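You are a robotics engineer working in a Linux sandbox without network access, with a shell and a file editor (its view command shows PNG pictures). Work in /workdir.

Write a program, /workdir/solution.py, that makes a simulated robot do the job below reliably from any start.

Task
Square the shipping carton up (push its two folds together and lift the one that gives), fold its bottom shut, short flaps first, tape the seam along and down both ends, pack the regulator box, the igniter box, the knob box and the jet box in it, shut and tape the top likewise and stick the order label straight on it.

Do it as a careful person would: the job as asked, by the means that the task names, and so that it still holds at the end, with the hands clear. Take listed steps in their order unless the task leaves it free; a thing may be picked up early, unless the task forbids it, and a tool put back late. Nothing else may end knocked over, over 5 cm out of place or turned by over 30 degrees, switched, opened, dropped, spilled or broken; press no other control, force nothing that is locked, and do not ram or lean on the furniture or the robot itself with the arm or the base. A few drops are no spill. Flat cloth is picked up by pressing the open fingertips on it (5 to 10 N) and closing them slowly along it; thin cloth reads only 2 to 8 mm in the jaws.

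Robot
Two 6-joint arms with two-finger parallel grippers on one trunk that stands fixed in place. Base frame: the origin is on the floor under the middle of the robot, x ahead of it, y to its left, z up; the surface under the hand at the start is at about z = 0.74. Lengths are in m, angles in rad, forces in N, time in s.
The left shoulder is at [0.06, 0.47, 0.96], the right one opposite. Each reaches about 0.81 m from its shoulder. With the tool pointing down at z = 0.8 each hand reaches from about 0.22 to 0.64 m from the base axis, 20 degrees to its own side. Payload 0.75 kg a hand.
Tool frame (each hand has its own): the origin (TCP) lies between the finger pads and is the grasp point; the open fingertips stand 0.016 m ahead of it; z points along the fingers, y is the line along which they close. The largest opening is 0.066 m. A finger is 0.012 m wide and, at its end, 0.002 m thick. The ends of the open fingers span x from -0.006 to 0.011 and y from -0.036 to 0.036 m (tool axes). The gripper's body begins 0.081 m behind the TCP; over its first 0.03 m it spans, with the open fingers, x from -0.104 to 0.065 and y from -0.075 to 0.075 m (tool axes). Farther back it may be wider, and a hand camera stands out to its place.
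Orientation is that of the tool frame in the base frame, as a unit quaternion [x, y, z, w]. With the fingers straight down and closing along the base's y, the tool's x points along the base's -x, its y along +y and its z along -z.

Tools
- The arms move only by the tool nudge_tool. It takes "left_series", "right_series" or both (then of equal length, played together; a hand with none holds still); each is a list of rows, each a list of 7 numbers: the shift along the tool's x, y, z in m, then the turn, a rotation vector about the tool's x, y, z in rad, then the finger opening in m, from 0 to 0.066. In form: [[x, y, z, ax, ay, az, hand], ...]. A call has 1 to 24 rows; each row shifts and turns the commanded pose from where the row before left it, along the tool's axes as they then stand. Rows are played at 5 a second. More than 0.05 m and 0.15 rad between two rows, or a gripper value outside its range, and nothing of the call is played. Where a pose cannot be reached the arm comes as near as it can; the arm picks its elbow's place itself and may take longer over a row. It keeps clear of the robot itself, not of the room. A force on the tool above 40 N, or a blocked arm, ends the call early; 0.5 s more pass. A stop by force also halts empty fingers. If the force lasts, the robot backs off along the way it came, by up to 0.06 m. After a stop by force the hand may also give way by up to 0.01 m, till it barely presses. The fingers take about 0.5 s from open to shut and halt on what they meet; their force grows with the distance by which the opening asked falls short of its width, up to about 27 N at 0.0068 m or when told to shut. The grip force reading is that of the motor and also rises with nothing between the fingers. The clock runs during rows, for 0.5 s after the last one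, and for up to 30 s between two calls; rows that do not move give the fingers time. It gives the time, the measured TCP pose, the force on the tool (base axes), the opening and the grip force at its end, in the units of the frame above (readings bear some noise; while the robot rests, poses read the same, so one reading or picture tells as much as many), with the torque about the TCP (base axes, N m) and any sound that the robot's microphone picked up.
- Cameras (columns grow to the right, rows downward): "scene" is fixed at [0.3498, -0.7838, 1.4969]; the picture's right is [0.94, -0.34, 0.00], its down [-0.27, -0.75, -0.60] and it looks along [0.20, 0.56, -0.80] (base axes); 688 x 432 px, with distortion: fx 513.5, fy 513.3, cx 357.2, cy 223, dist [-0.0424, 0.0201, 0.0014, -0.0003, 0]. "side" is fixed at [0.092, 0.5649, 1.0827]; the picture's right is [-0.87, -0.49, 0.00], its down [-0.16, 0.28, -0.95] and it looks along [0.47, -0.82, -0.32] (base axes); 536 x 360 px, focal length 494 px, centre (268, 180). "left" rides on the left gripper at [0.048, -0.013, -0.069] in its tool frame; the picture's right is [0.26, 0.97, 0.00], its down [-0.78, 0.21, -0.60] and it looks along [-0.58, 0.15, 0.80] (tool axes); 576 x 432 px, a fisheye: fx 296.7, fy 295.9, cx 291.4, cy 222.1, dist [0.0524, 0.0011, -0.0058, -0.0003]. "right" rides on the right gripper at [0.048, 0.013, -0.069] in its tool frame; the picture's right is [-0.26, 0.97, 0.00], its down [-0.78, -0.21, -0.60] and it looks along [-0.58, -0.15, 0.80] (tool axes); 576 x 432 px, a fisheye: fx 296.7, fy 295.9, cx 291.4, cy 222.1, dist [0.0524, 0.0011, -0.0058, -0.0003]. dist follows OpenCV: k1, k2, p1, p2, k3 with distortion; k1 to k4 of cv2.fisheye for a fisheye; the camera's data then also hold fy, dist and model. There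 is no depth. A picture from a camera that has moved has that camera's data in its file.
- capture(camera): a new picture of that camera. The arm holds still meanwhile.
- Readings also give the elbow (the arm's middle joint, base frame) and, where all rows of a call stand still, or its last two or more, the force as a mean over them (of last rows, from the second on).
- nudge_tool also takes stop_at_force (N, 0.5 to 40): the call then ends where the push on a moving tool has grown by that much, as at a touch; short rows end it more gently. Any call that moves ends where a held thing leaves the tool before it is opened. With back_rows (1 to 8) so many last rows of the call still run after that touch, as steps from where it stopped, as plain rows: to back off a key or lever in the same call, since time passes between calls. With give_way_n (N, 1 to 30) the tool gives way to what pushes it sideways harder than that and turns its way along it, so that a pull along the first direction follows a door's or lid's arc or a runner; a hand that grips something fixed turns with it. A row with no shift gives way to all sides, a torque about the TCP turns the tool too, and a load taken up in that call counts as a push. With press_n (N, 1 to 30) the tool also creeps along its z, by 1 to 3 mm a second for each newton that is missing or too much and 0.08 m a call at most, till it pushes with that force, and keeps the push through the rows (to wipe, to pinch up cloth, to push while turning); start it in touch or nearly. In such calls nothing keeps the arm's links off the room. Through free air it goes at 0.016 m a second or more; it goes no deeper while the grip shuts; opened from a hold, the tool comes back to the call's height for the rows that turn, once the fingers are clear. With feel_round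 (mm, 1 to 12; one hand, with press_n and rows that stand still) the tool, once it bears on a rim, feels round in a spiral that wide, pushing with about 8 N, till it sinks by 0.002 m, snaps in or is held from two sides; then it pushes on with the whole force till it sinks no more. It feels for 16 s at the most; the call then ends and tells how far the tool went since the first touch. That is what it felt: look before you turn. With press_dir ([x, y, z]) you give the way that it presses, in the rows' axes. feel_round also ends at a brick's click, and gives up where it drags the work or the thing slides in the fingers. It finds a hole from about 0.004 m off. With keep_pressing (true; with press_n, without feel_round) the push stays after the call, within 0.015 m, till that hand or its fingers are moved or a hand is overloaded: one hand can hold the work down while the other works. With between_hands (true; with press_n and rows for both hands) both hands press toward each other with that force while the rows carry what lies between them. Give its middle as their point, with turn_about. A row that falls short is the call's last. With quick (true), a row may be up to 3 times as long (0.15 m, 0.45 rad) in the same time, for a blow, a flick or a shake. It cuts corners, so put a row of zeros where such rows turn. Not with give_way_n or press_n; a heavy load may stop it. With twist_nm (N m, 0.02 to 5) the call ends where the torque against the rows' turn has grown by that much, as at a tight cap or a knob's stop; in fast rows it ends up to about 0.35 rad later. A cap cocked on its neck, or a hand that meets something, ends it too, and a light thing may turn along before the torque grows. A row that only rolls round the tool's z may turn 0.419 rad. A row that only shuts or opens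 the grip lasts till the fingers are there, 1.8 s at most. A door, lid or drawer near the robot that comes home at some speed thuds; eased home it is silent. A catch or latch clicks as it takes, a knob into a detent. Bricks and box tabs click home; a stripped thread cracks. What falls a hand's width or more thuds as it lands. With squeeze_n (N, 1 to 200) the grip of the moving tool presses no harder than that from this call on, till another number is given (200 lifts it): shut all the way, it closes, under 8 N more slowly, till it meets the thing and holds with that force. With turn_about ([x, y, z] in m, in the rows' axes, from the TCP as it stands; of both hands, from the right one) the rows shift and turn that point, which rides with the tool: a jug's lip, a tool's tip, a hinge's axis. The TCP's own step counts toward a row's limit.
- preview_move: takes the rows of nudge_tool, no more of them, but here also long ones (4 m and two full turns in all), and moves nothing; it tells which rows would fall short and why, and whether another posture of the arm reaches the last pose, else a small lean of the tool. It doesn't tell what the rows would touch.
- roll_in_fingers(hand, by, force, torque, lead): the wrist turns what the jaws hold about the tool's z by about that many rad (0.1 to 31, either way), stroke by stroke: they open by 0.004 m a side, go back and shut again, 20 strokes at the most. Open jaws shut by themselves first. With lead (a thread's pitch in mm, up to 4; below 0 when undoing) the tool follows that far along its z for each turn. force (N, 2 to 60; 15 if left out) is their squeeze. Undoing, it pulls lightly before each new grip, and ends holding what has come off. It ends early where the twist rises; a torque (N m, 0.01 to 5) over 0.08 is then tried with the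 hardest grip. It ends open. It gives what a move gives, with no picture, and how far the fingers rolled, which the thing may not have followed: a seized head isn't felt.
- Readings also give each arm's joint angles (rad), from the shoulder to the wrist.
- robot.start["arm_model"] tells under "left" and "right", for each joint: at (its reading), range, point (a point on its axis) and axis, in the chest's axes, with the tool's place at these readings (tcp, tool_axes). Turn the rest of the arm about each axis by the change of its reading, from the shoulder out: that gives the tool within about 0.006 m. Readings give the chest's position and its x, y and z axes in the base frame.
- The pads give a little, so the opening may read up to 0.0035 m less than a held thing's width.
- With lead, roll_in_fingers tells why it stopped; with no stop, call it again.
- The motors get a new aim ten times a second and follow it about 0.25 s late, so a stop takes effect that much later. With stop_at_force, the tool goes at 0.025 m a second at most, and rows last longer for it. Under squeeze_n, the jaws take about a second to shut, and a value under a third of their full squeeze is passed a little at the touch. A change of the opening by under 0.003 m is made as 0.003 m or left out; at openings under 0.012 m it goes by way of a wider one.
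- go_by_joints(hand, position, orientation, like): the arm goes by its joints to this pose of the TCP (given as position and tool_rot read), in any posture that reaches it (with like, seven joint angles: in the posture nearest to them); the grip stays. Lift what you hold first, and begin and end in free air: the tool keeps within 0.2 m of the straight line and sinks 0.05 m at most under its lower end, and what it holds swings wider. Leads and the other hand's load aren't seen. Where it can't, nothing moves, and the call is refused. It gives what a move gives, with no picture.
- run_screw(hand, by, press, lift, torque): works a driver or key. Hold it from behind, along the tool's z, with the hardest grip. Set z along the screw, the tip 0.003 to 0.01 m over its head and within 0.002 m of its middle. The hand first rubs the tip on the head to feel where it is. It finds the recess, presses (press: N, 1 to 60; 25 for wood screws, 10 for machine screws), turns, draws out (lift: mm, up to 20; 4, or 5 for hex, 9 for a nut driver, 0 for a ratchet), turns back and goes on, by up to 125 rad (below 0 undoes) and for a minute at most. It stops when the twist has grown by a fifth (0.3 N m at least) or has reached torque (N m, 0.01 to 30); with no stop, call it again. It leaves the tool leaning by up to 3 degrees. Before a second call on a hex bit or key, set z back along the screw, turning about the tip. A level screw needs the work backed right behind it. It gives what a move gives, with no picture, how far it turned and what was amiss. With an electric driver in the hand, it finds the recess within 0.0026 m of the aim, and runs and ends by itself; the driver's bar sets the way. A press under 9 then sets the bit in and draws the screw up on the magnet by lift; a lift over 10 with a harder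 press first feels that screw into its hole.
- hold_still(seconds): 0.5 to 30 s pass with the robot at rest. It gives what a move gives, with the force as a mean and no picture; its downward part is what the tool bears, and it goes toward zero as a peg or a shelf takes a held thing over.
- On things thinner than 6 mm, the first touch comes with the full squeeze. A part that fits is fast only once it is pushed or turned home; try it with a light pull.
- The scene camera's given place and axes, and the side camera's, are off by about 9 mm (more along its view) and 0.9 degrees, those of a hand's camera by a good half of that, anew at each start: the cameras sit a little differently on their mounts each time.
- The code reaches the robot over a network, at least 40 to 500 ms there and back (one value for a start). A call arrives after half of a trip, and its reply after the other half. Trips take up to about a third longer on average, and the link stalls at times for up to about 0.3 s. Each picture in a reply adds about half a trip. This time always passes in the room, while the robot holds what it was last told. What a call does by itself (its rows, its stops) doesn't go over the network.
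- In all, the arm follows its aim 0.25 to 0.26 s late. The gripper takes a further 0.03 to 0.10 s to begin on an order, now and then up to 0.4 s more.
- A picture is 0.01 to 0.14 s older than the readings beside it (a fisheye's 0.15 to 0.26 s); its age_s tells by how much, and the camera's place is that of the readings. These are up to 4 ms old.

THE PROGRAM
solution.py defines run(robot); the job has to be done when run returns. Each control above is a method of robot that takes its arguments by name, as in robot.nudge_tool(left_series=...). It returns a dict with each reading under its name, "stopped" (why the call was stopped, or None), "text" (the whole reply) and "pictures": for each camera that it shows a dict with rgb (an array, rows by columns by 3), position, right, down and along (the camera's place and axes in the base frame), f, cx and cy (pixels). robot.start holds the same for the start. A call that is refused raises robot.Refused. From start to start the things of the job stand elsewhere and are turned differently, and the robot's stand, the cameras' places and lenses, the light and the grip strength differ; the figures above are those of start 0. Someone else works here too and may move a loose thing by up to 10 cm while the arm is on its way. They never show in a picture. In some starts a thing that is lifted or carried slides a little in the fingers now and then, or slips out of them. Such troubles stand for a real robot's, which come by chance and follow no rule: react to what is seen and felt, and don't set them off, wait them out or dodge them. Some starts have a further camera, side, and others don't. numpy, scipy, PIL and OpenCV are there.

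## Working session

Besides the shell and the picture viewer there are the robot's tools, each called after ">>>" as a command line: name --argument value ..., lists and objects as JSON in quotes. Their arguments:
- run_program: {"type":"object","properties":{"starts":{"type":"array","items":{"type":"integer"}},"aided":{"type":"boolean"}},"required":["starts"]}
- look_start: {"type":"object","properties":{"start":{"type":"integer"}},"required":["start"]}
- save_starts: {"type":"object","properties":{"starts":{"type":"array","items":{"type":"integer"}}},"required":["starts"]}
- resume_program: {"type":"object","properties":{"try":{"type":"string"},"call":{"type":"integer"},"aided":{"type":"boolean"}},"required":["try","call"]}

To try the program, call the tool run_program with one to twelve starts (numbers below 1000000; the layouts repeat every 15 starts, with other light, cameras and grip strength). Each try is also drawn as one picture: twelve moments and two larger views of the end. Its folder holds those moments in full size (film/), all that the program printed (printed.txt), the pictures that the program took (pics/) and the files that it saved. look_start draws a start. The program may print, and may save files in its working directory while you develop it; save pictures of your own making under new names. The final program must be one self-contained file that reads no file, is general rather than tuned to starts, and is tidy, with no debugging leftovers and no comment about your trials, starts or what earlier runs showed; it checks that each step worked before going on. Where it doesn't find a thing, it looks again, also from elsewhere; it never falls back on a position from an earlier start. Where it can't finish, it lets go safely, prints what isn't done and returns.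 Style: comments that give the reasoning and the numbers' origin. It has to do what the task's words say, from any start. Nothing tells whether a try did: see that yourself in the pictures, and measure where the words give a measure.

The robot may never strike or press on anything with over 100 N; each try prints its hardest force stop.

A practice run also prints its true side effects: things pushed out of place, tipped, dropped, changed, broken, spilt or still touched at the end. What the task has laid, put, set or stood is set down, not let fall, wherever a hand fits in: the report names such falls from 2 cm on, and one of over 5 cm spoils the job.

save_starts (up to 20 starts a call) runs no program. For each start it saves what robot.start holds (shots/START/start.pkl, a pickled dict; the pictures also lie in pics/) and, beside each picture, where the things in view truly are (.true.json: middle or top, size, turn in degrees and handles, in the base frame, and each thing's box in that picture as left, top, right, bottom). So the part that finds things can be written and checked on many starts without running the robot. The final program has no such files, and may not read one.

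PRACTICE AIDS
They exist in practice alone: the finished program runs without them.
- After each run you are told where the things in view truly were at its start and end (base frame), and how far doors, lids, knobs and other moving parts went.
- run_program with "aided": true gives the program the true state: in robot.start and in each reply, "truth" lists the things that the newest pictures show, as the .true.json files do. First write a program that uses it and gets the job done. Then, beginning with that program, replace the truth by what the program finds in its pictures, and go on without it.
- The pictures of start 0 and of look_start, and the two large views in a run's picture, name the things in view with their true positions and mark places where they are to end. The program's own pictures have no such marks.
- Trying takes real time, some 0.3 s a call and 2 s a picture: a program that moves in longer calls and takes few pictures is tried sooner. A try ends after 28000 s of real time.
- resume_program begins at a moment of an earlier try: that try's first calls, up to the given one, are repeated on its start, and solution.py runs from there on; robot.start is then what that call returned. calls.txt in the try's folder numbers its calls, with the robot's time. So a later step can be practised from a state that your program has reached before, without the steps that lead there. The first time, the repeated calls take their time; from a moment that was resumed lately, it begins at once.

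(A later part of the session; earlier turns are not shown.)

View /workdir/runs/128_start1058/film.png

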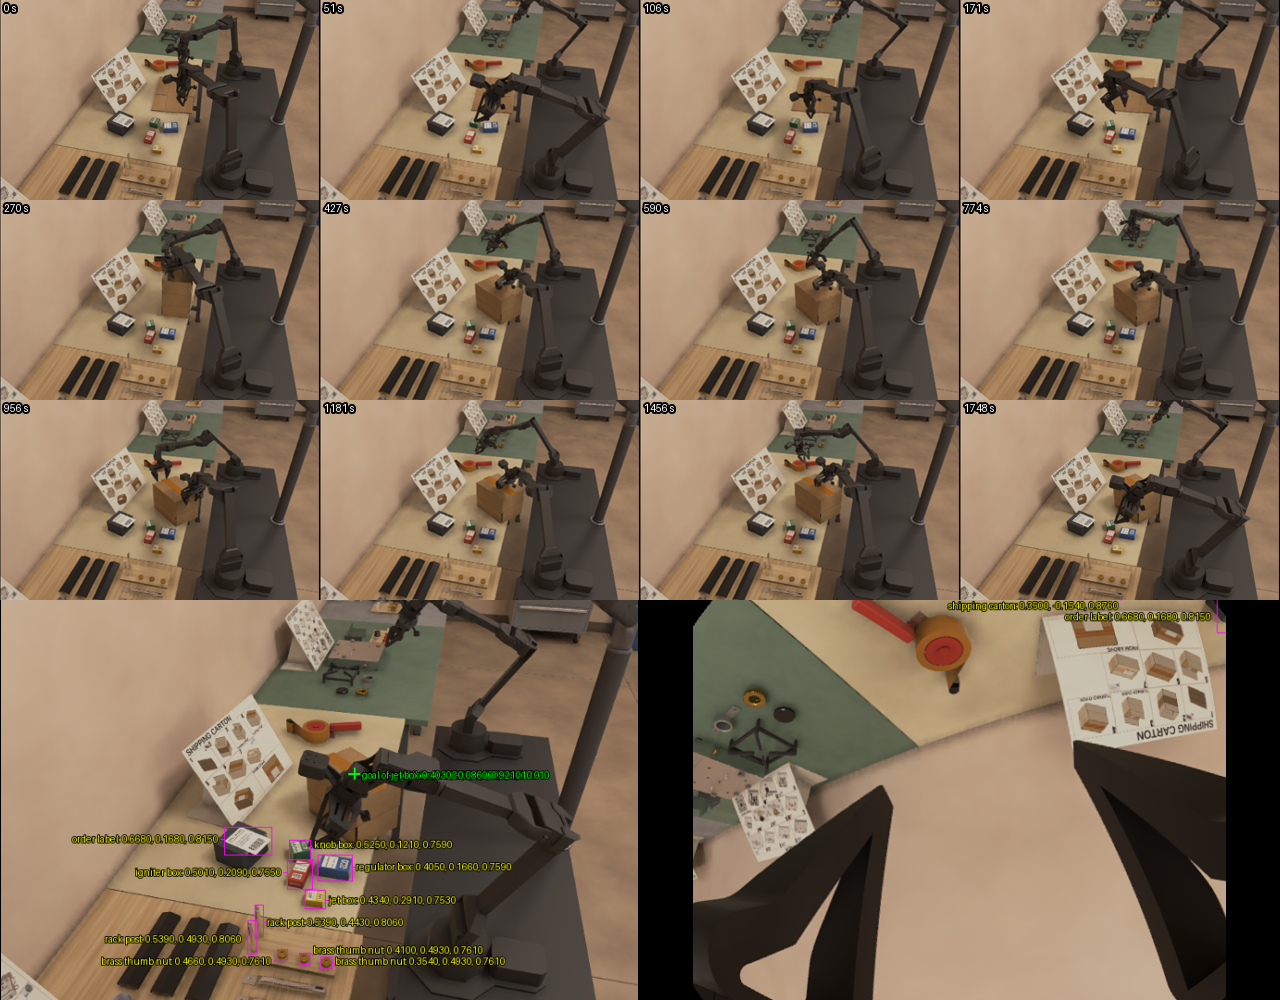

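View /workdir/runs/128_start1059/film.png

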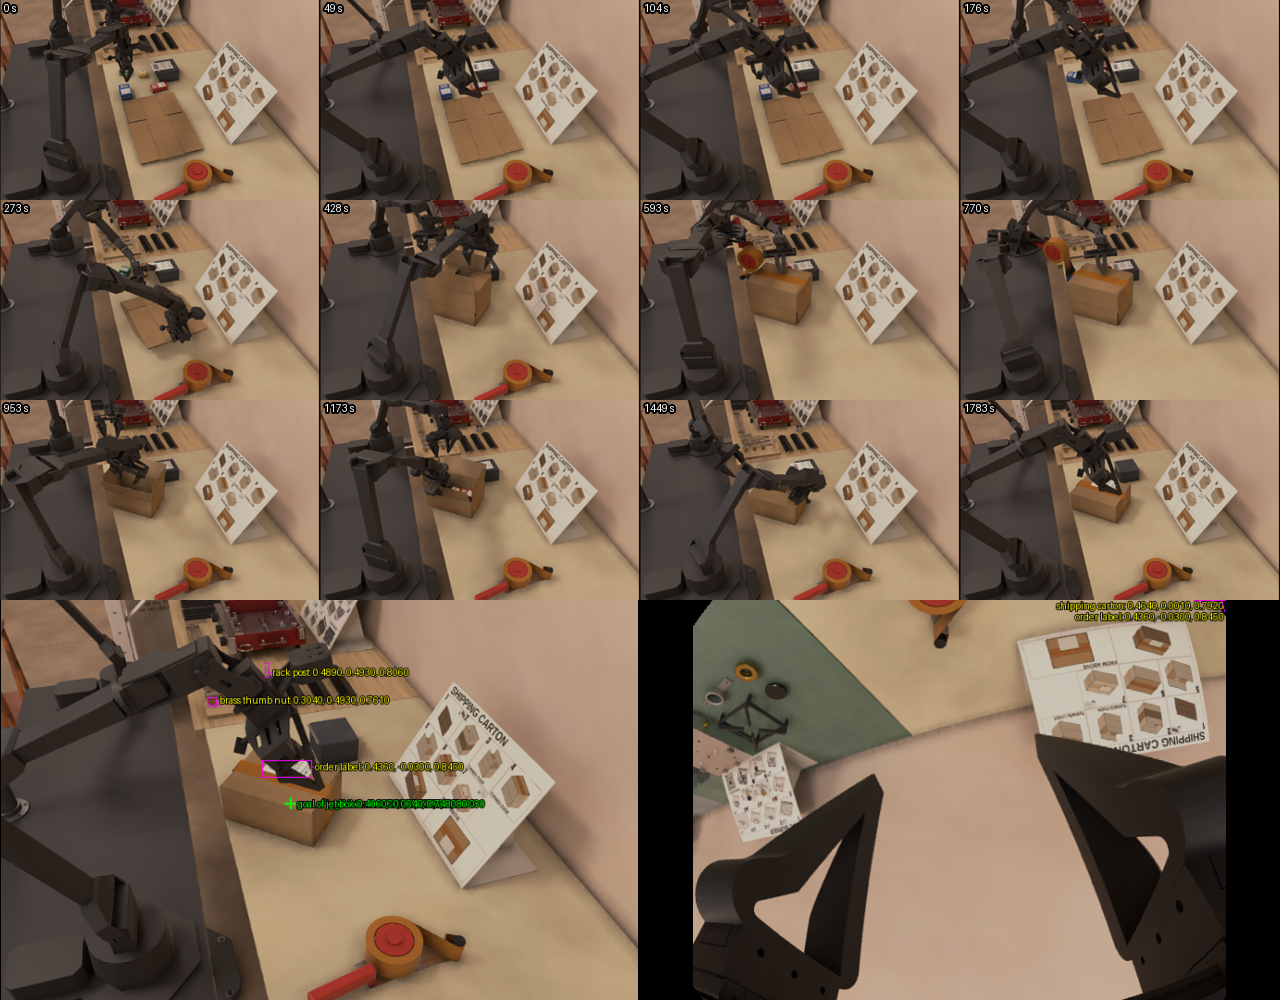

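```bash
cd /workdir && cat src/h_tape.py
```

```text
# ------------------------------------------------------------------- taping

SWING_SPOT = np.array([0.48, -0.53, 0])   # where the gun is turned round, clear of the carton and the table's edge
GUN_SPOT = np.array([0.5, -0.56, 10])     # place and heading at which a fallen gun is laid down anew
AIMING = (-0.11, 0.045, -14)              # where the roller is shown to the left camera

# The right hand on the gun's handle, close to the head, in the gun's axes. Its slant keeps
# it off the roll, and keeps the wrist from coming straight in the middle of the seam.
GUN_GRIP = np.array([-0.04, -0.016, -0.004]), frame([sin(36), 0, -cos(36)], -Y)


def gun_axes(carton, lean):
    """The gun hanging head down over the seam and leaning forward."""
    a, b = -Z * cos(lean) - carton.t * sin(lean), Z * sin(lean) - carton.t * cos(lean)
    return np.column_stack([a, b, np.cross(a, b)])


def roller_pose(carton, grip, along, up, lean, aside=0.0, heel=0.0):
    """The hand's pose that brings the gun's roller to a place on the seam."""
    G = turn(carton.t, heel) @ gun_axes(carton, lean)
    return carton.at(along, aside, up) + G @ (grip[0] - ROLLER), G @ grip[1]


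def gun_way(place):
    """From the gun at rest to the gun hanging ready. It is stood on its head (193 mm from the grip) before
    it is lifted: held level, it would twist in the fingers."""
    def raised(point, pitch, course, up):
        height = TABLE + 0.193 * sin(pitch) + 0.025 * cos(pitch) + up
        return level(point, height), turn(Z, course) @ turn(Y, pitch) @ GUN_GRIP[1]

    start, last = level(place) + turn(Z, place[2]) @ GUN_GRIP[0], COURSE + 90
    lift = [raised(start + (SWING_SPOT - start) * s, 50 * s, place[2] + (30 - place[2]) * s, 0.008 * (s > 0))
            for s in np.linspace(0, 1, 11)]
    swing = [raised(SWING_SPOT, np.interp(a, (110, last), (50, 90)), a, np.interp(a, (30, 50), (0.008, 0.06)))
             for a in np.linspace(30, last, 16)]
    return lift, swing


def find_gun(rig):
    """Look at the gun from above, until it is seen where it was expected. If it has slipped
    from the hand, it may lie anywhere on the right of the table, any way up."""
    gun, shots = rig.things["tape gun"], []
    for eye, target, roll in VIEWS["right"]:
        if gun:
            eye, target = gun.handle(-0.02) + [-0.07, 0, 0.3], gun.handle(-0.02)
        shots.append(rig.view(rig.right, np.array(eye), level(target, TABLE), roll * (len(shots) > 0)))
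        guesses = [Gun(lie, swing=180) for lie in GUN_RESTS]
        merits = [merit(find(shots, guess, (0.2, 0.8, -0.85, -0.15))) for guess in guesses]
        expected, gun = gun, guesses[np.argmax(merits)] if max(merits) else None
        log("   gun search", np.round(merits), gun and gun.pose, rig.now.get("red tape gun"))  #D
        if (gun and expected and gun.roll == expected.roll
                and np.linalg.norm(gun.handle(-0.09) - expected.handle(-0.09)) < 0.04):
            rig.things["tape gun"] = gun
            return gun
    raise Trouble("the tape gun is not to be seen")


def tipping_ways(gun):
    """Ways to tip a gun that stands on edge onto its side, best hub up. Beyond 25 degrees it goes by itself."""
    ahead, start = gun.axes[:, 0], gun.handle(-0.09)
    for lean, sense, jaw in product((0, 15, -15, 30, -30), (1, -1), (1, -1)):
        R = frame(ahead * sin(lean) - Z * cos(lean), left_of(ahead) * jaw)
        edge = level(start, TABLE) - left_of(ahead) * sense * 0.018
        poses = [(edge + M @ (start - edge), M @ R) for M in (turn(ahead, sense * tip) for tip in (0, 15, 30, 45))]
        yield abs(lean) / 60 + 0.3 * (sense * gun.roll > 0), poses


def laying_ways(gun):
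    """Ways to bring a gun that lies on either side to GUN_SPOT.

    Held by the end of its handle, 0.27 from the head, it swings in the jaws until it hangs.
    Lowered with its head dragging, it lies down to whichever side the hand leads it."""
    ahead, out = gun.axes[:, 0], heading(GUN_SPOT[2])
    start, end = gun.handle(-0.12), Gun().altered(..., GUN_SPOT).handle(-0.12)
    least = wrap(GUN_SPOT[2] + gun.roll - gun.pose[2])
    swings = least, least - np.copysign(360, least)
    # Outward and upward from the grip's last place, and the hand's lean, which first swings the head outward.
    down = ((0.1, 0.28, -15), (0.2, 0.28, 30), (0.14, 0.255, 30), (0.06, 0.228, 25),
            (0, 0.19, 20), (-0.015, 0.137, 15), (0, 0, 0))
    for lean, run, jaw, swing in product((0, 15, -15, 30, -30), (0.1, 0.2, 0), (1, -1), swings):
        def axes(lean, swing=0, jaw=jaw):
            return turn(Z, swing) @ frame(ahead * sin(lean) - Z * cos(lean), left_of(ahead) * jaw)

        top, over = start + ahead * run + Z * 0.28, end + out * 0.1 + Z * 0.28
        poses = [(start, axes(lean)), (start + Z * 0.14, axes(lean))]
        poses += [(top + (over - top) * s, axes(lean * (1 - s), swing * s)) for s in np.linspace(0, 1, 7)]
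        poses += [(end + out * along + Z * up, axes(slant * cos(gun.roll), swing)) for along, up, slant in down]
        yield abs(lean) / 60 + abs(run - 0.1) + abs(swing) / 360, poses


def drag_gun(rig, gun):
    """Pull a fallen gun into the open, with the fingertips pressed on the far side of its roll."""
    arm, pull = rig.right, level(SWING_SPOT - gun.handle(-0.06))
    top = gun.centre + gun.axes @ gun.lie @ HUB - unit(pull) * 0.022 + Z * (0.025 + 0.025 * abs(sin(gun.roll)))

    def pose(arm, key):
        return arm.eased(tipped(top + pull * key[0] + Z * key[1], frame(-Z, left_of(pull), -X)))

    keys = (0, 0.015), (0, -0.03), (0.8, -0.02), (0.8, 0.07)
    hover(rig, [arm], pose, keys, 0)
    rig.follow({arm: through([pose(arm, key) for key in keys], 0.007)}, [arm])
    log("   lay drag", rig.now.get("red tape gun"))  #D
    gun.pose[:2] += 0.8 * pull[:2]


def lay_gun(rig, gun):
    """Bring a fallen gun a step nearer to lying hub up at GUN_SPOT."""
    arm, others, on_edge = rig.right, rig.faces(gun)[1:], abs(gun.roll) == 90
    ways = tipping_ways(gun) if on_edge else laying_ways(gun)
    options = [(cost, [offset(poses[0], Z * 0.12)] + poses, poses) for cost, poses in ways
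               if clearance(np.vstack([hand_balls(pose, 0.05) for pose in poses]), others) > 0.005]
    try:
        poses = rig.approach(arm, options, 0.05)
    except Trouble:
        return drag_gun(rig, gun)
    rig.go({arm: offset(poses[0], Z * 0.05)}, exact=True)
    rig.go({arm: poses[0]}, 0.01, exact=True)
    rig.grasp(arm, gun, 0.015, 0.036)
    rig.follow({arm: through(poses, 0.01, 0.08)}, [arm])
    rig.release(arm, 0.05)
    rig.go({arm: offset(arm.aim, Z * 0.02, 0.1)})
    log("   lay", rig.now.get("red tape gun"))  #D
    if not on_edge:
        rig.things["tape gun"] = Gun().altered(..., GUN_SPOT)


def fetch_gun(rig):
    """Take the gun and let it hang ready over SWING_SPOT.
    For that it has to lie hub up, pointing away from the robot and clear of the carton."""
    arm = rig.right
    for _ in range(6):
        gun = find_gun(rig)
        lift, swing = gun_way(gun.pose)
        poses = [offset(lift[0], Z * 0.12)] + lift + swing + [roller_pose(rig.things["carton"], GUN_GRIP, *AIMING)]
        lies_well = gun.roll == 0 and abs(gun.pose[2] - 15) < 35 and gun.pose[1] < -0.38
        if lies_well and arm.postures(through(poses, 0.03, 0.15)):
            break
        lay_gun(rig, gun)
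    else:
        raise Trouble("the tape gun cannot be laid ready")
    rig.approach(arm, [(0, poses, None)], 0.05)
    gun.swing = 20   # From this near, only the round hub may show.
    confirm(rig, arm, gun)
    lift, swing = gun_way(gun.pose)
    rig.go({arm: offset(lift[0], Z * 0.05)}, exact=True)
    rig.go({arm: lift[0]}, 0.01, exact=True)
    rig.grasp(arm, gun, 0.015, 0.036)   # The handle is 20 by 29 mm.
    if rig.gun_home is None:
        rig.gun_home = gun.pose.copy()
    rig.follow({arm: through(lift, 0.012, 0.06)}, [arm])
    rig.follow({arm: through(swing, 0.02, 0.1)})


def stow_gun(rig):
    """Lay the gun back where it was first taken from."""
    arm = rig.right
    lift, swing = gun_way(rig.gun_home)
    rig.go({arm: (level(swing[-1][0], arm.aim[0][2]), swing[-1][1])}, 0.03)
    rig.follow({arm: through([arm.aim] + swing[::-1], 0.02, 0.1)})
    rig.follow({arm: through(lift[::-1], 0.012, 0.06)}, [arm])
    rig.release(arm, 0.05)
    rig.things["tape gun"].pose = rig.gun_home.copy()
    rig.go({arm: offset(arm.aim, Z * 0.08, 0.05)})


def gun_at_home(rig):
    """Whether the gun lies as it was found, well within the 5 cm and 30 degrees that the task allows."""
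    gun = find_gun(rig)
    miss = gun.pose - rig.gun_home
    log("gun home", miss)  #D
    return gun.roll == 0 and np.linalg.norm(miss[:2]) < 0.035 and abs(wrap(miss[2])) < 20


def return_gun(rig):
    if not gun_at_home(rig):
        fetch_gun(rig)
        stow_gun(rig)


def gun_miss(shot, carton, along, up, lean):
    """From a picture taken along the seam: how far the roller lies beside the seam and above
    the place that it was sent to, and by what angle (rad) the gun hangs over to that side."""
    steps = np.arange(-60, 61)[:, None, None] * 0.001

    def tape_round(spot):
        middle = carton.at(along, 0, up) + gun_axes(carton, lean) @ (spot - ROLLER)
        return sample(shot.colour("tape"), shot.pixels(middle + steps * carton.v + steps.swapaxes(0, 1) * Z))

    # The tape round the roller is 48 mm wide, with other colours beside it and below.
    band = np.pad(np.ones((49, 19), np.float32), ((6, 6), (6, 0)))
    match = cv2.matchTemplate(tape_round(ROLLER - Y * 0.008), band, cv2.TM_CCOEFF_NORMED)
    i, j = np.unravel_index(match.argmax(), match.shape)
    roll = tape_round(np.array([0.062, -0.036, 0]))[:, 50:70].mean(1) > 0.5   # its face, 80 mm above the roller
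    if match.max() < 0.5 or not 30 < roll.sum() < 65:
        raise Trouble("the gun is not over the seam")
    # The seam is the one dark line on the top.
    top = carton.at(along + 0.045) + steps[35:86] * carton.v + steps[40:81].swapaxes(0, 1) * carton.t
    bright = sample(shot.tone, shot.pixels(top))[..., 2].mean(1)
    dip = (bright[:-10] + bright[10:]) / 2 - bright[5:-5]
    seam = (dip.argmax() - 20) * (dip.max() > 0.08)
    log("   roller", i - 30, j - 42, "seam", seam, "tilt", np.degrees((i + 30 - np.flatnonzero(roll).mean()) / 80).round(1), match.max().round(2), roll.sum(), dip.max().round(2))  #D
    return (i - 30 - seam) * 0.001, (j - 42) * 0.001, (i + 30 - np.flatnonzero(roll).mean()) / 80


def aim_gun(rig):
    """The gun turns and slides in the fingers, and its tape takes only within 15 mm of the seam and about 5 degrees
    of straight. So the camera of the hand that holds the flaps measures it. Returns the true grip."""
    carton, (left, right), grip = rig.things["carton"], rig.arms, GUN_GRIP
    rig.go({right: (level(right.aim[0], roller_pose(carton, grip, *AIMING)[0][2]), right.aim[1])})
    for _ in range(4):
        rig.go({right: roller_pose(carton, grip, *AIMING)}, exact=True)
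        aside, up, tilt = gun_miss(rig.look(left), carton, *AIMING)
        M = rot(-Y * tilt)
        grip = ROLLER + M @ (grip[0] - ROLLER + X * up + Z * aside), M @ grip[1]
        rig.held = grip; rig.state()  #D
        if np.hypot(aside, up) < 0.006 and abs(tilt) < 0.04:
            break
    return grip


def run_tape(rig, grip):
    """One stroke: up the far end wall, along the seam and down the near end wall, where the blade cuts.
    The left hand holds the flaps until the tape does, and then keeps the carton from sliding.
    Tape that takes is heard to rip off the roll. Returns whether it was laid in one piece."""
    carton, (left, right) = rig.things["carton"], rig.arms

    def roll(*keys, step=0.006):
        """Lead the roller through places (along, up, lean, ...), and return what was heard meanwhile."""
        rig.heard, poses = "", [roller_pose(carton, grip, *key) for key in keys]
        rig.follow({right: through([right.aim] + poses, step, 0.05)}, [right])
        rig.state(keys[-1])  #D
        return rig.heard

    def steady(across, up):
        """The left fingertips on the top, with the hand leaning out of the gun's way."""
        away = carton.t * cos(63) + carton.v * sin(63)
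        return tipped(carton.at(0, across, up), frame(-Z - away, left_of(away), Z))

    roll((-0.15, 0.03, -22), step=0.012)
    rig.go({right: roller_pose(carton, grip, -0.15, -0.038, -26)}, 0.012, exact=True)
    # The roller meets an end wall 0.1355 from the middle. Pressed there, it sags by 0.8 of what it is aimed beyond.
    for along in (-0.104, -0.094, -0.084):
        sag = 0.8 * (along + 0.127)
        if "rip" in roll((along, sag - 0.048, -26)):
            break
    far = roll((along + 0.003, sag - 0.006, -26))
    # Pressed on the top, the hand gives way by 5 mm and 2.5 degrees toward the far side.
    give = -0.004, 2.5
    # The roller passes the corners in the air: pressed over them, it would twist the gun in the fingers.
    top = roll((-0.142, 0, -24), (-0.136, 0.022, -18), (-0.107, 0.022, -10), (-0.107, -0.003, -8, *give))
    top += roll((-0.05, -0.003, 2, *give))
    if "rip" not in far or "snap" in top:
        raise Trouble("the tape has not taken")
    rig.shift({left: Z * 0.065})
    left.grip = 0
    rig.go({left: steady(0.062, 0.02)}, exact=True)
    rig.go({left: steady(0.062, -0.026)}, 0.006, [left])
    top += roll((0.02, -0.003, 8, *give))
    top += roll((0.112, -0.003, 18, *give))
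    top += roll((0.12, 0.022, 22), (0.146, 0.016, 42), (0.15, -0.008, 58))
    rig.go({left: steady(0.012, -0.028)}, 0.01, [left])   # In line with the push, so that the carton does not turn.
    # Pressed on the wall, the gun turns in the jaws and forces them open: by 3 mm, and its blade would cut too soon.
    near, gap = "", right.gap
    for along in np.arange(0.112, 0.08, -0.006):
        near += roll((along, -0.006, 58), step=0.004)
        if right.gap > gap + 0.0016 or along < 0.101 and "rip" in near:
            break
    near += roll((along, -0.016, 58))
    tail = roll((along, -0.033, 58))
    # Swung back upright, the gun brings its blade into the tape.
    roll((0.14, -0.042, 48), (0.155, -0.046, 20), (0.165, -0.046, 8))
    roll((0.24, -0.046, 8))
    log("stroke", *[h.replace("heard:", "") + " |" for h in (far, top, near, tail)], round(along, 3), round(right.gap - gap, 4))  #D
    return "rip" in near + tail and "snap" not in top + near


def ready_gun(rig):
    """Fetch and aim the gun. If it slips, the left hand goes on holding the flaps while it is taken up again."""
    pressing = rig.left.aim
    for _ in range(2):
        try:
            fetch_gun(rig)
            # A stop of one hand lets the other go slack too, and the roller would catch on flaps that have risen.
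            rig.go({rig.left: pressing}, 0.005, [rig.left])
            rig.save("gun")  #D
            return aim_gun(rig)
        except Trouble as trouble:
            if rig.right.held:
                raise
            print(f"Mishap with the tape gun: {trouble}")
            log("MISHAP gun", trouble)  #D
            rig.back_off(rig.right)
    raise Trouble("the tape gun is not in the hand")


def seal(rig):
    """Fold the long flaps and tape them. Whatever happens meanwhile, the gun goes back to its place."""
    (left, right), rig.strip_whole = rig.arms, False
    carton = realign(rig)
    fold_long_flaps(rig)
    before = carton.centre
    locate([rig.view(right, carton.at(-0.24, -0.1, 0.24), carton.centre)], carton)
    if np.linalg.norm(carton.centre - before) > 0.025:
        raise Trouble("the carton has slid from under the hand")
    rig.shift({left: -Z * 0.012}, touching=[left])
    try:
        rig.strip_whole = run_tape(rig, ready_gun(rig))
    finally:
        rig.shift({left: Z * 0.1 + carton.v * 0.05})
        rig.rest(left)
        if right.held:
            rig.shift({right: Z * 0.12 - carton.v * 0.05})
            stow_gun(rig)


def tape_along(shots, line, across):
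    """The share of a line's points that are taped. Glare changes the tape's colour, so it is told by being unlike
    the card on both sides: bare card differs by under 0.02, tape in one shot or another by over 0.08."""
    # Three lines on the card to one side, three on the tape (which is 48 mm wide) and three to the other side.
    offsets = np.array([-0.054, -0.048, -0.042, -0.011, 0.006, 0.011, 0.042, 0.048, 0.054])
    unlike = []
    for shot in shots:
        tone = sample(shot.tone, shot.pixels(line + offsets[:, None, None] * across))
        one, middle, other = tone[..., :2].reshape(3, 3, -1, 2).mean(1)
        unlike.append(np.linalg.norm([one - middle, other - middle], axis=-1).min(0) * (tone[..., 2].min(0) > -1.8))
    return (np.max(unlike, axis=0) > 0.045).mean()


def sealed(rig):
    """Whether one strip of tape is seen along the whole seam and 30 mm or more down both end walls."""
    carton = rig.things["carton"]
    carton, shots = examine(rig, carton.altered(slice(4, 8), 90), carton.altered(slice(4, 8), (50, 90, 50, 90)))
    shares = [tape_along(shots, np.linspace(carton.at(-0.116), carton.at(0.116)), carton.v)]
    for arm in rig.arms:
        shot = rig.view(arm, carton.at(0.27 * arm.sign, -0.02, 0.11), carton.at(0.1 * arm.sign))
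        ends = [carton.at((HALF_LONG + CARD) * arm.sign, 0, up) for up in (-0.01, -0.03)]
        shares.append(tape_along([shot], np.linspace(*ends), carton.v))
    log("taped", np.round(shares, 2), rig.strip_whole)  #D
    return rig.strip_whole and min(shares) > 0.7
```

```bash
cd /workdir && ls runs/128_start1058/pics | wc -l; ls runs/128_start1058/pics | grep png | tr '\n' ' ' | cut -c1-3000; echo; grep -n "capture" runs/128_start1058/calls.txt | cut -c1-90 | sed -n 20,70p; cat dev/vt.py
```

```text
242
000_left.png 000_right.png 000_scene.png 000_side.png 006_right.png 010_right.png 014_right.png 018_right.png 022_right.png 026_right.png 030_right.png 035_left.png 039_left.png 043_left.png 047_left.png 051_left.png 056_left.png 060_left.png 066_left.png 073_left.png 079_left.png 088_left.png 091_left.png 097_left.png 104_left.png 112_left.png 116_left.png 119_right.png 148_left.png 151_right.png 165_left.png 168_right.png 180_left.png 183_right.png 209_left.png 212_right.png 216_left.png 219_right.png 233_right.png 237_right.png 241_right.png 255_left.png 258_left.png 283_left.png 287_right.png 290_left.png 293_right.png 307_right.png 311_right.png 314_right.png 328_right.png 331_right.png 335_right.png 348_left.png 351_left.png 375_left.png 378_right.png 382_left.png 385_right.png 398_right.png 403_right.png 406_right.png 420_left.png 423_left.png 427_left.png 430_left.png 469_left.png 472_right.png 475_left.png 478_right.png 490_left.png 493_right.png 500_right.png 504_right.png 507_right.png 521_left.png 545_left.png 548_right.png 551_left.png 554_right.png 566_left.png 569_right.png 576_right.png 580_right.png 583_right.png 587_right.png 602_left.png 605_left.png 609_left.png 613_left.png 641_left.png 644_right.png 647_left.png 651_right.png 657_right.png 661_right.png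 664_right.png 677_left.png 681_left.png 705_left.png 708_right.png 711_left.png 714_right.png 721_right.png 725_right.png 728_right.png 741_left.png 745_left.png 769_left.png 772_right.png 775_left.png 778_right.png 785_right.png 789_right.png 792_right.png 806_left.png 810_left.png 834_left.png 837_right.png 840_left.png 843_right.png 

76:76 146.6 s capture
82:82 155.9 s capture
89:89 168.1 s capture
92:92 172.8 s capture
95:95 177.9 s capture
118:118 243.5 s capture
121:121 247.5 s capture
133:133 277.2 s capture
136:136 283.3 s capture
146:146 305.9 s capture
149:149 311.4 s capture
172:172 371.4 s capture
175:175 375.6 s capture
178:178 380.6 s capture
181:181 384.8 s capture
194:194 414.0 s capture
198:198 420.1 s capture
201:201 428.6 s capture
214:214 462.6 s capture
217:217 465.7 s capture
240:240 527.4 s capture
243:243 532.2 s capture
246:246 536.8 s capture
249:249 541.1 s capture
262:262 570.0 s capture
266:266 576.2 s capture
269:269 584.7 s capture
282:282 612.4 s capture
285:285 617.4 s capture
288:288 627.5 s capture
300:300 661.9 s capture
303:303 665.1 s capture
326:326 727.2 s capture
329:329 732.0 s capture
332:332 736.6 s capture
335:335 740.6 s capture
348:348 769.0 s capture
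352:352 775.4 s capture
355:355 784.2 s capture
368:368 818.1 s capture
371:371 821.2 s capture
375:375 826.0 s capture
378:378 828.8 s capture
415:415 933.4 s capture
418:418 938.2 s capture
421:421 943.6 s capture
424:424 947.5 s capture
435:435 971.0 s capture
438:438 976.4 s capture
445:445 989.6 s capture
449:449 995.9 s capture
"""offline helpers"""
import sys,json,os,glob
for f in sorted(glob.glob('/workdir/src/[a-y]_*.py')): exec(compile(open(f).read(),f,'exec'))
def log(*a):
    if VERB: print(*a)
VERB=False
def shot(arm,q,pic): arm.q=np.array(q); return Shot(arm,pic)
def draw(s,things,sc=0.48):
    im=np.clip(s.rgb[...,::-1],0,255).astype(np.uint8).copy()
    for t in things:
        i,px,nr=s.outline(t)
        if len(i)<8: continue
        off,cl=s.edges(t,px,nr,3)
        for a,g in zip(px,(cl>0.2)&(np.abs(off)<2)): cv2.circle(im,tuple(a.round().astype(int)),1,(0,255,0) if g else (255,0,255),-1)
    return cv2.resize(im,None,fx=sc,fy=sc,interpolation=cv2.INTER_AREA)
def sheet(ims,cols):
    ims=list(ims)
    while len(ims)%cols: ims.append(ims[0]*0)
    cv2.imwrite('/tmp/m.png',np.vstack([np.hstack(ims[i:i+cols]) for i in range(0,len(ims),cols)]))
def true_pose(T,t):
    k={'label':'order label','tape gun':'red tape gun'}.get(t.name,t.name); v=T[k]; yaw=v['yaw']+(90 if 'box' in k or 'label' in k else 0)
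    return np.array([*v['centre'][:2],yaw])
def err(T,t):
    e=t.pose[:3]-true_pose(T,t); e[2]=wrap(e[2],90 if t.name=='knob box' else 180); return (e*[1000,1000,1]).round(1)
class Replay:
    """gives a run's stored shots in turn"""
    def __init__(s,run):
        s.files=sorted(glob.glob(f'/workdir/runs/{run}/shot_*.pkl')); s.things={}; s.left,s.right=s.arms=Arm('left'),Arm('right'); s.T={}; s.shots=[]
    def rest(s,*a): pass
    def view(s,arm,*a):
        d=pickle.load(open(s.files.pop(0),'rb')); s.T.update(d['truth']); s.shots.append(shot(arm,d['q'],d['pic'])); return s.shots[-1]
def load(run,n):
    d=sorted(glob.glob('/workdir/runs/'+run+'*'))[0]; fs=sorted(glob.glob(d+'/shot_*.pkl'))
    D=pickle.load(open(fs[n] if n<0 else d+'/shot_%03d.pkl'%n,'rb')); a=Arm(D['side']); a.offset,a.mount_error,a.table_tone,a.q=D['offset'],D['mount'],D['tone'],D['q']
    return Shot(a,D['pic']),rebuild(D['things']),D['truth']
```

```bash
cd /workdir && python3 - <<'E'
import cv2,numpy as np
d='runs/128_start1058/pics/'
n=['255_left','258_left','348_left','351_left','420_left','430_left']
ims=[cv2.imread(d+x+'.png') for x in n]
cv2.imwrite('/tmp/m.png',np.vstack([np.hstack(ims[:3]),np.hstack(ims[3:])]))
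E
cat runs/128_start1058/pics/258_left.json | head -40; ls runs/128_start1059/pics | grep png | tr '\n' ' '
```

```text
{"position": [0.3055, -0.0322, 0.9718], "right": [0.4111, 0.8912, -0.1919], "down": [0.3269, 0.0524, 0.9436], "along": [0.851, -0.4506, -0.2698], "f": 296.7, "cx": 291.4, "cy": 222.1, "fy": 295.9, "dist": [0.0524, 0.0011, -0.0058, -0.0003], "model": "fisheye", "age_s": 0.248}000_left.png 000_right.png 000_scene.png 000_side.png 006_right.png 010_right.png 014_right.png 018_right.png 022_right.png 026_right.png 030_right.png 035_left.png 039_left.png 043_left.png 047_left.png 051_left.png 056_left.png 060_left.png 066_left.png 073_left.png 081_left.png 089_left.png 094_left.png 100_left.png 106_left.png 113_left.png 118_left.png 124_left.png 133_left.png 141_left.png 144_left.png 148_right.png 157_right.png 183_left.png 186_right.png 199_left.png 202_right.png 213_left.png 216_right.png 242_left.png 245_right.png 248_left.png 251_right.png 264_right.png 269_right.png 272_right.png 287_left.png 290_left.png 294_left.png 336_left.png 340_right.png 343_left.png 346_right.png 354_right.png 358_right.png 361_right.png 377_left.png 380_left.png 383_left.png 423_left.png 427_right.png 430_left.png 433_right.png 450_left.png 453_right.png 466_left.png 469_right.png 478_left.png 482_right.png 486_left.png 491_left.png 497_left.png 505_left.png 509_right.png 512_left.png 516_left.png 522_left.png 528_left.png 536_left.png 540_right.png 543_left.png 547_left.png 552_left.png 558_left.png 566_left.png 569_right.png 573_left.png 577_left.png 583_left.png 589_left.png 597_left.png 600_right.png 603_left.png 614_left.png 617_right.png 640_left.png 643_right.png 646_left.png 649_right.png 672_right.png 676_right.png 679_right.png 693_left.png 697_left.png 723_left.png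 726_right.png 729_left.png 732_right.png 754_right.png 758_right.png 761_right.png 775_left.png 778_left.png 781_left.png 818_left.png 822_right.png 825_left.png 828_right.png 831_left.png 861_left.png 864_right.png 867_left.png 870_right.png 873_right.png 
```

View /tmp/m.png

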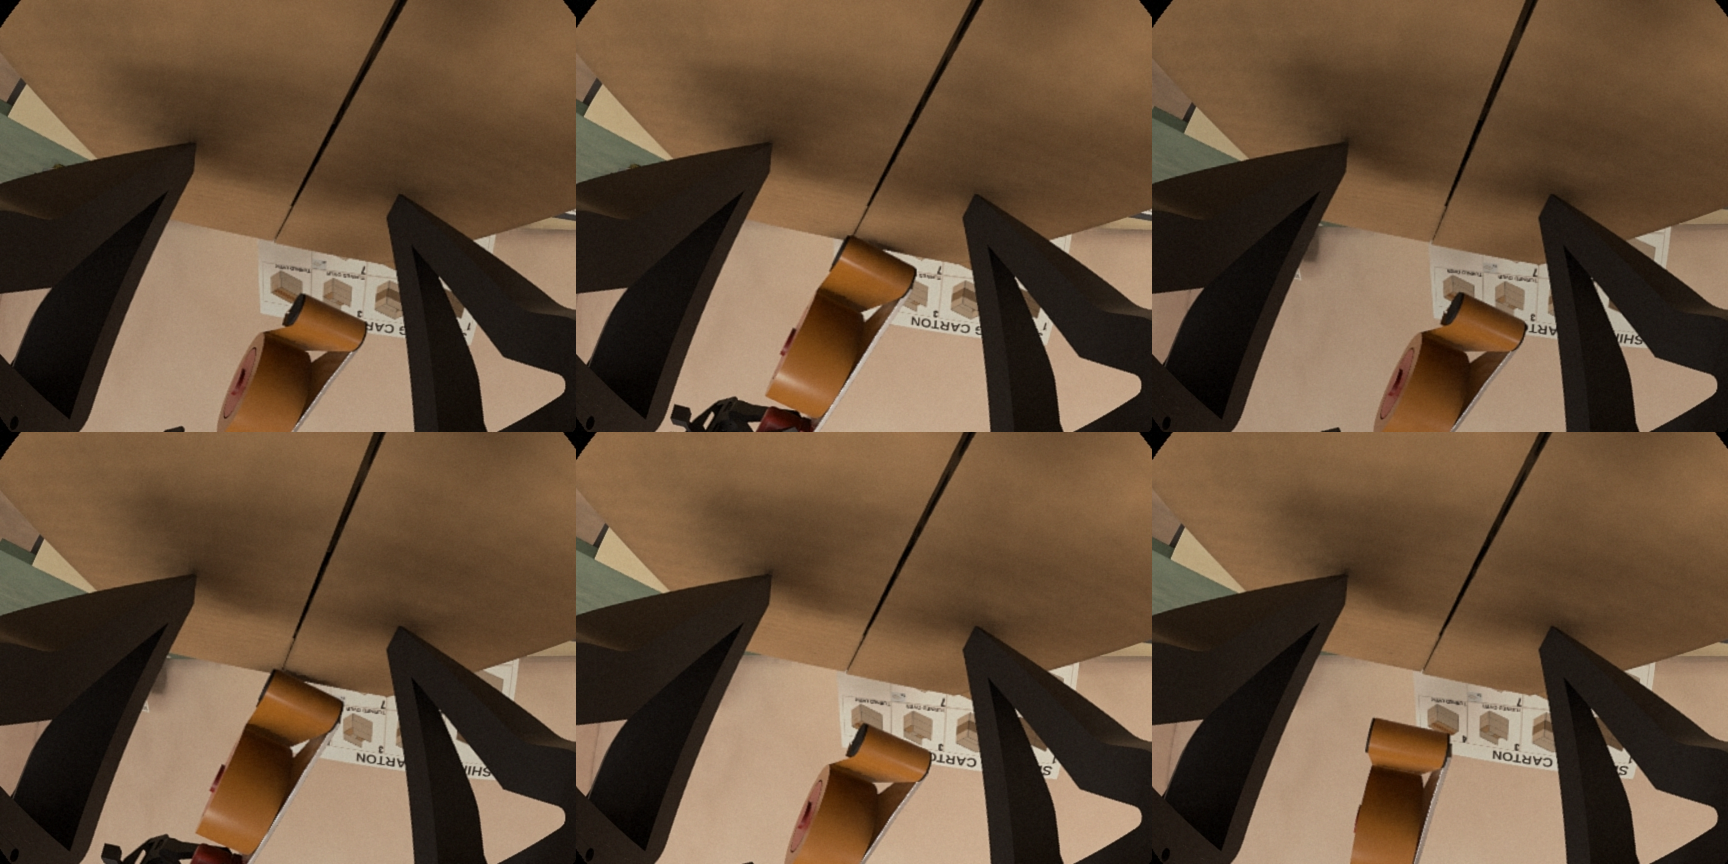

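```bash
cd /workdir && for d in runs/127_* runs/121_*; do echo -n "$(basename $d): "; grep -h "roller" $d/log.txt | sed 's/ \+roller//; s/seam//; s/tilt//' | tr '\n' '|'; echo; done; grep -n "ROLLER\|^HUB" src/*.py | head; sed -n '/^class Gun/,/^class [A-FH-Z]/p' src/c_models.py; sed -n '/def colour/,/^    def [a-bd-z]/p' src/b_vision.py; grep -n '"tape"' src/*.py
```

```text
127_start1036:  -4 1  -4  -0.7 0.85 45 0.51| -2 0  -4  -0.4 0.92 46 0.23|
127_start1037:  -4 -2  1  -1.4 0.92 47 0.27| -4 0  -1  -1.1 0.93 48 0.28|
127_start1038:  15 -10  -2  5.4 0.9 48 0.43| -3 1  -2  -1.1 0.94 48 0.43| -1 2  -4  -1.4 0.96 49 0.31|
127_start1039:  -4 1  -4  0.0 0.92 47 0.29| -3 -4  -3  0.0 0.93 47 0.18|
127_start1040:  -2 -2  -3  -1.8 0.96 46 0.31| -1 -1  -3  -1.4 0.95 47 0.23|
127_start1041:  1 -2  -4  1.4 0.93 47 0.3| 15 1  -3  3.9 0.92 48 0.3| -3 -3  -3  -0.4 0.93 48 0.29|
127_start1042:  9 0  -2  4.3 0.9 45 0.29| -1 0  -2  0.4 0.91 46 0.3| 6 0  -3  3.6 0.88 45 0.19| -2 1  -3  0.4 0.91 46 0.18|
127_start1043:  -3 -2  -3  -1.1 0.95 48 0.34| -6 1  -2  -1.4 0.91 47 0.26|
127_start1044:  2 -1  -1  1.1 0.93 48 0.38| 4 -2  -2  1.4 0.91 47 0.24| 0 1  -2  0.7 0.89 47 0.23|
127_start1045:  11 -1  0  2.9 0.94 47 0.35| -1 3  0  0.4 0.94 48 0.34| 7 0  -2  1.8 0.92 48 0.22| 0 1  -2  0.4 0.92 48 0.22|
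127_start1046:  1 -4  -4  0.4 0.96 46 0.34| -4 2  -4  0.0 0.95 47 0.34| 1 -1  -3  0.0 0.95 47 0.21|
127_start1047:  30 0  0  8.2 0.77 48 0.41| 1 1  0  1.4 0.94 47 0.42| 17 -4  -2  6.1 0.89 46 0.24| 1 4  -2  0.7 0.93 47 0.24|
121_start1023:  -5 -3  -2  -1.8 0.93 48 0.25| -2 3  -4  -1.1 0.91 48 0.2|
121_start1025:  -1 -2  -2  -0.7 0.94 47 0.29| 0 -3  -4  -0.4 0.94 46 0.24|
121_start1026:  -2 -1  -5  0.7 0.91 47 0.28| 5 -1  -4  2.5 0.91 48 0.28| -3 0  -4  0.0 0.92 47 0.27|
121_start1027:  -7 1  1  -1.4 0.91 47 0.29| 1 -1  1  0.7 0.93 47 0.3| -6 -1  -1  -1.4 0.92 47 0.2|
121_start1028:  13 7  0  2.5 0.92 48 0.34| 2 2  0  1.1 0.94 48 0.34| 5 -1  -2  2.5 0.93 48 0.29| -2 4  -2  -0.4 0.94 48 0.27| 12 1  0  3.9 0.91 48 0.01| -1 -1  0  0.4 0.94 48 0.01| 15 6  0  4.3 0.91 49 0.01| -2 -1  0  -0.4 0.96 48 0.01|
121_start1029:  24 -8  -3  8.2 0.87 48 0.29| -2 -1  -3  -0.7 0.93 47 0.28| -2 0  -2  -0.7 0.91 47 0.21|
121_start1030:  -2 1  -2  -1.8 0.95 48 0.36| -2 -3  -2  -2.5 0.96 48 0.38| 0 3  -2  0.4 0.95 48 0.37|
121_start1031:  4 3  -2  1.4 0.91 47 0.33| -3 -3  -2  -0.7 0.91 47 0.33| 12 0  -2  3.6 0.93 47 0.17| -3 2  -2  -0.7 0.92 47 0.18|
121_start1032:  17 -3  -2  6.1 0.9 46 0.4| -2 1  -2  -0.4 0.93 46 0.39| 11 -3  -4  4.3 0.91 47 0.32| 1 3  -4  0.7 0.92 47 0.33|
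121_start1033:  6 2  -1  2.5 0.94 48 0.48| 0 0  -1  -0.4 0.96 48 0.47| 5 -1  -1  2.1 0.93 47 0.37| 0 2  -1  0.4 0.95 48 0.37|
121_start1034:  13 3  -2  2.5 0.92 48 0.29| -2 -5  -2  0.4 0.91 46 0.32|
121_start1035:  4 -1  -4  3.2 0.91 46 0.22| -6 0  -5  -0.4 0.93 46 0.22| 0 2  -3  1.4 0.96 47 0.31|
src/c_models.py:109:HUB = np.array([0.035, 0.011, 0])         # the middle of the tape gun's roll, which is 54 mm in radius
src/c_models.py:110:ROLLER = np.array([0.1415, -0.0505, 0])   # its pressing roller, 12 mm in radius
src/h_tape.py:21:    return carton.at(along, aside, up) + G @ (grip[0] - ROLLER), G @ grip[1]
src/h_tape.py:186:        middle = carton.at(along, 0, up) + gun_axes(carton, lean) @ (spot - ROLLER)
src/h_tape.py:191:    match = cv2.matchTemplate(tape_round(ROLLER - Y * 0.008), band, cv2.TM_CCOEFF_NORMED)
src/h_tape.py:214:        grip = ROLLER + M @ (grip[0] - ROLLER + X * up + Z * aside), M @ grip[1]
class Gun(Thing):
    """The tape gun; x runs from the handle to the head and z along the roll's hub. Only its red parts are fitted:
    the handle and the hub's upper face, of which the steel frame leaves only a crescent if the gun lies hub down."""

    def __init__(self, roll=0, swing=90):
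        (rise, height), hub = GUN_RESTS[roll], HUB + Z * 0.025 * cos(roll)
        self.roll, self.lie = roll, turn(Y, -rise) @ turn(X, roll)
        red = list(cuboid((-0.152, -0.026, -0.015), (-0.048 if roll == 180 else -0.028, -0.006, 0.014)))
        for first in {0: range(0, 360, 45), 180: (22, 67, 112)}.get(roll, ()):
            red.append([hub + Y * 0.015] + [hub + heading(first + 22.5 * k) * 0.038 for k in range(3)])
        red = np.array(red) @ self.lie.T
        bulk = np.concatenate([cuboid((-0.019, -0.043, -0.029), (0.089, 0.065, 0.029)),
                               cuboid((0.08, -0.063, -0.029), (0.154, -0.01, 0.029))]) @ self.lie.T
        super().__init__("tape gun", "red", lambda: red, [0, 0, 15], TABLE + height, swing=swing, bulk=bulk,
                         heart=red[:6].mean((0, 1)) if roll else hub)

    def handle(self, x):
        """Where the fingers take the handle from above, with their tips clear of the table."""
        return level(self.centre + self.axes @ self.lie @ [x, -0.016, 0], TABLE + 0.022)


def board(x, y, course):
    """The instruction board, an A3 sheet that leans back by 30 degrees, from the middle of its foot."""
    foot, half = np.array([x, y, TABLE]), heading(course + 90) * 0.21
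    up = (heading(course) * sin(30) + Z * cos(30)) * 0.297
    return np.array([foot - half, foot + half, foot + half + up, foot - half + up])


# What the arms keep clear of before anything is seen: the table top, and all that lies beyond the space
# that the flat carton needs. Once survey() sees the instruction board, that is the limit instead.
ROOM = np.array([[[0.2, -1, TABLE], [1, -1, TABLE], [1, 1, TABLE], [0.2, 1, TABLE]], board(0.64, -0.25, 0)])


    def colour(self, name):
        """For each pixel, how surely (0 to 1) it has this colour."""
        if name not in self.maps:
            a, b, bright = np.moveaxis(self.tone, -1, 0)
            if name == "table":
                like = soft((0.07 - np.hypot(a, b)) / 0.012) * soft((bright + 0.7) / 0.08)
            else:
                ca, cb, stray = COLOURS[name]
                size = np.hypot(ca, cb)
                along, off = (a * ca + b * cb) / size**2, np.abs(a * cb - b * ca) / size
                floor = {"paper": -0.45, "tape": -1.8}.get(name, -1.3)   # the least log brightness that it has in shade
                like = (soft((along - 0.5) / 0.1) * soft((stray * (1 + 0.5 * np.maximum(along, 0)) - off) / 0.015)
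                        * soft((bright - floor) / 0.08))
            self.maps[name] = like.astype(np.float32)
        return self.maps[name]

    def share(self, name, points):
src/b_vision.py:29:COLOURS = {"card": (0.18, 0.16, 0.07), "tape": (0.37, 0.70, 0.13), "paper": (-0.05, -0.18, 0.07),
src/b_vision.py:107:                floor = {"paper": -0.45, "tape": -1.8}.get(name, -1.3)   # the least log brightness that it has in shade
src/h_tape.py:187:        return sample(shot.colour("tape"), shot.pixels(middle + steps * carton.v + steps.swapaxes(0, 1) * Z))
```

```bash
cd /workdir && dev/cfg None 6 && cat dev/cfg
```

```text
#!/bin/bash
# cfg RESUME LAST [extra files]
cd /workdir; echo "RESUME, LAST = $1, $2  #D" > /tmp/cfg.py; shift; shift; dev/build /tmp/cfg.py "$@"
```

>>> run_program --starts '[1058]' --aided false

```text
start 1058: the program ran to its end; ended at 609 s after 267 calls; force stops 0; side effects: none; picture: runs/129_start1058/film.png
truly, at the start (base frame, m): shipping carton middle [0.439, -0.166, 0.742], turned -84.0 degrees; regulator box middle [0.401, 0.112, 0.759], turned -75.0 degrees; shipping carton inside top [0.395, -0.171, 0.828], turned -84.0 degrees; igniter box middle [0.501, 0.209, 0.755], turned 177.0 degrees; knob box middle [0.501, 0.091, 0.759], turned -97.0 degrees; jet box middle [0.434, 0.291, 0.753], turned -87.0 degrees; order label middle [0.668, 0.168, 0.815], turned -108.0 degrees; shipping carton left bottom flap middle [0.346, -0.14, 0.749], turned to 0.0 degrees (shut 90.0, open 0.0); shipping carton front bottom flap middle [0.346, -0.176, 0.742], turned to 0.0 degrees (shut 90.0, open 0.0); shipping carton left wall middle [0.436, -0.132, 0.749], turned to 2.0 degrees (shut 90.0, open 0.0);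 shipping carton left top flap middle [0.525, -0.123, 0.749], turned to 0.0 degrees (shut 90.0, open 0.0); shipping carton back bottom flap middle [0.363, -0.345, 0.752], turned to 0.0 degrees (shut 90.0, open 0.0); shipping carton front top flap middle [0.532, -0.157, 0.742], turned to 0.0 degrees (shut 90.0, open 0.0); shipping carton back wall middle [0.456, -0.336, 0.752], turned to 178.0 degrees (shut 90.0, open 0.0); shipping carton right bottom flap middle [0.37, -0.379, 0.745], turned to -0.0 degrees (shut 90.0, open 0.0); shipping carton right wall middle [0.459, -0.371, 0.745], turned to 2.0 degrees (shut 90.0, open 0.0)
truly, at the end (base frame, m): shipping carton middle [0.34, -0.152, 0.876], turned -38.0 degrees; regulator box middle [0.406, 0.167, 0.759], turned -90.0 degrees; shipping carton inside top [0.394, -0.083, 0.921], turned -38.0 degrees; igniter box middle [0.501, 0.209, 0.755], turned 177.0 degrees; knob box middle [0.526, 0.12, 0.759], turned -60.0 degrees; jet box middle [0.434, 0.291, 0.753], turned -87.0 degrees; order label middle [0.668, 0.168, 0.815], turned -108.0 degrees; rack post middle [0.539, 0.493, 0.806], turned -90.0 degrees; brass thumb nut middle [0.354, 0.493, 0.761], turned -90.0 degrees; rack post middle [0.539, 0.443, 0.806], turned -90.0 degrees; brass thumb nut middle [0.41, 0.493, 0.761], turned -90.0 degrees; brass thumb nut middle [0.466, 0.493, 0.761], turned -90.0 degrees
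truly, parts that move: shipping carton left bottom flap turns from 90 (shut) to 0 (open) degrees: 0 at the start, 0 to 154.2 on the way, 90 at the end; shipping carton front bottom flap turns from 90 (shut) to 0 (open) degrees: 0 at the start, -1.5 to 90.3 on the way, 90.1 at the end; shipping carton left wall turns from 90 (shut) to 0 (open) degrees: 2 at the start, 2 to 135 on the way, 87.7 at the end; shipping carton left top flap turns from 90 (shut) to 0 (open) degrees: 0 at the start, 0 to 0 on the way, -0 at the end; shipping carton back bottom flap turns from 90 (shut) to 0 (open) degrees: 0 at the start, -1.5 to 90.3 on the way, 90.3 at the end; shipping carton front top flap turns from 90 (shut) to 0 (open) degrees: 0 at the start, -1.4 to 1.4 on the way, 0.4 at the end; shipping carton back wall turns from 90 (shut) to 0 (open) degrees: 178 at the start, 45 to 178 on the way, 92.3 at the end; shipping carton right bottom flap turns from 90 (shut) to 0 (open) degrees: -0 at the start, -0 to 159.7 on the way, 90 at the end
```

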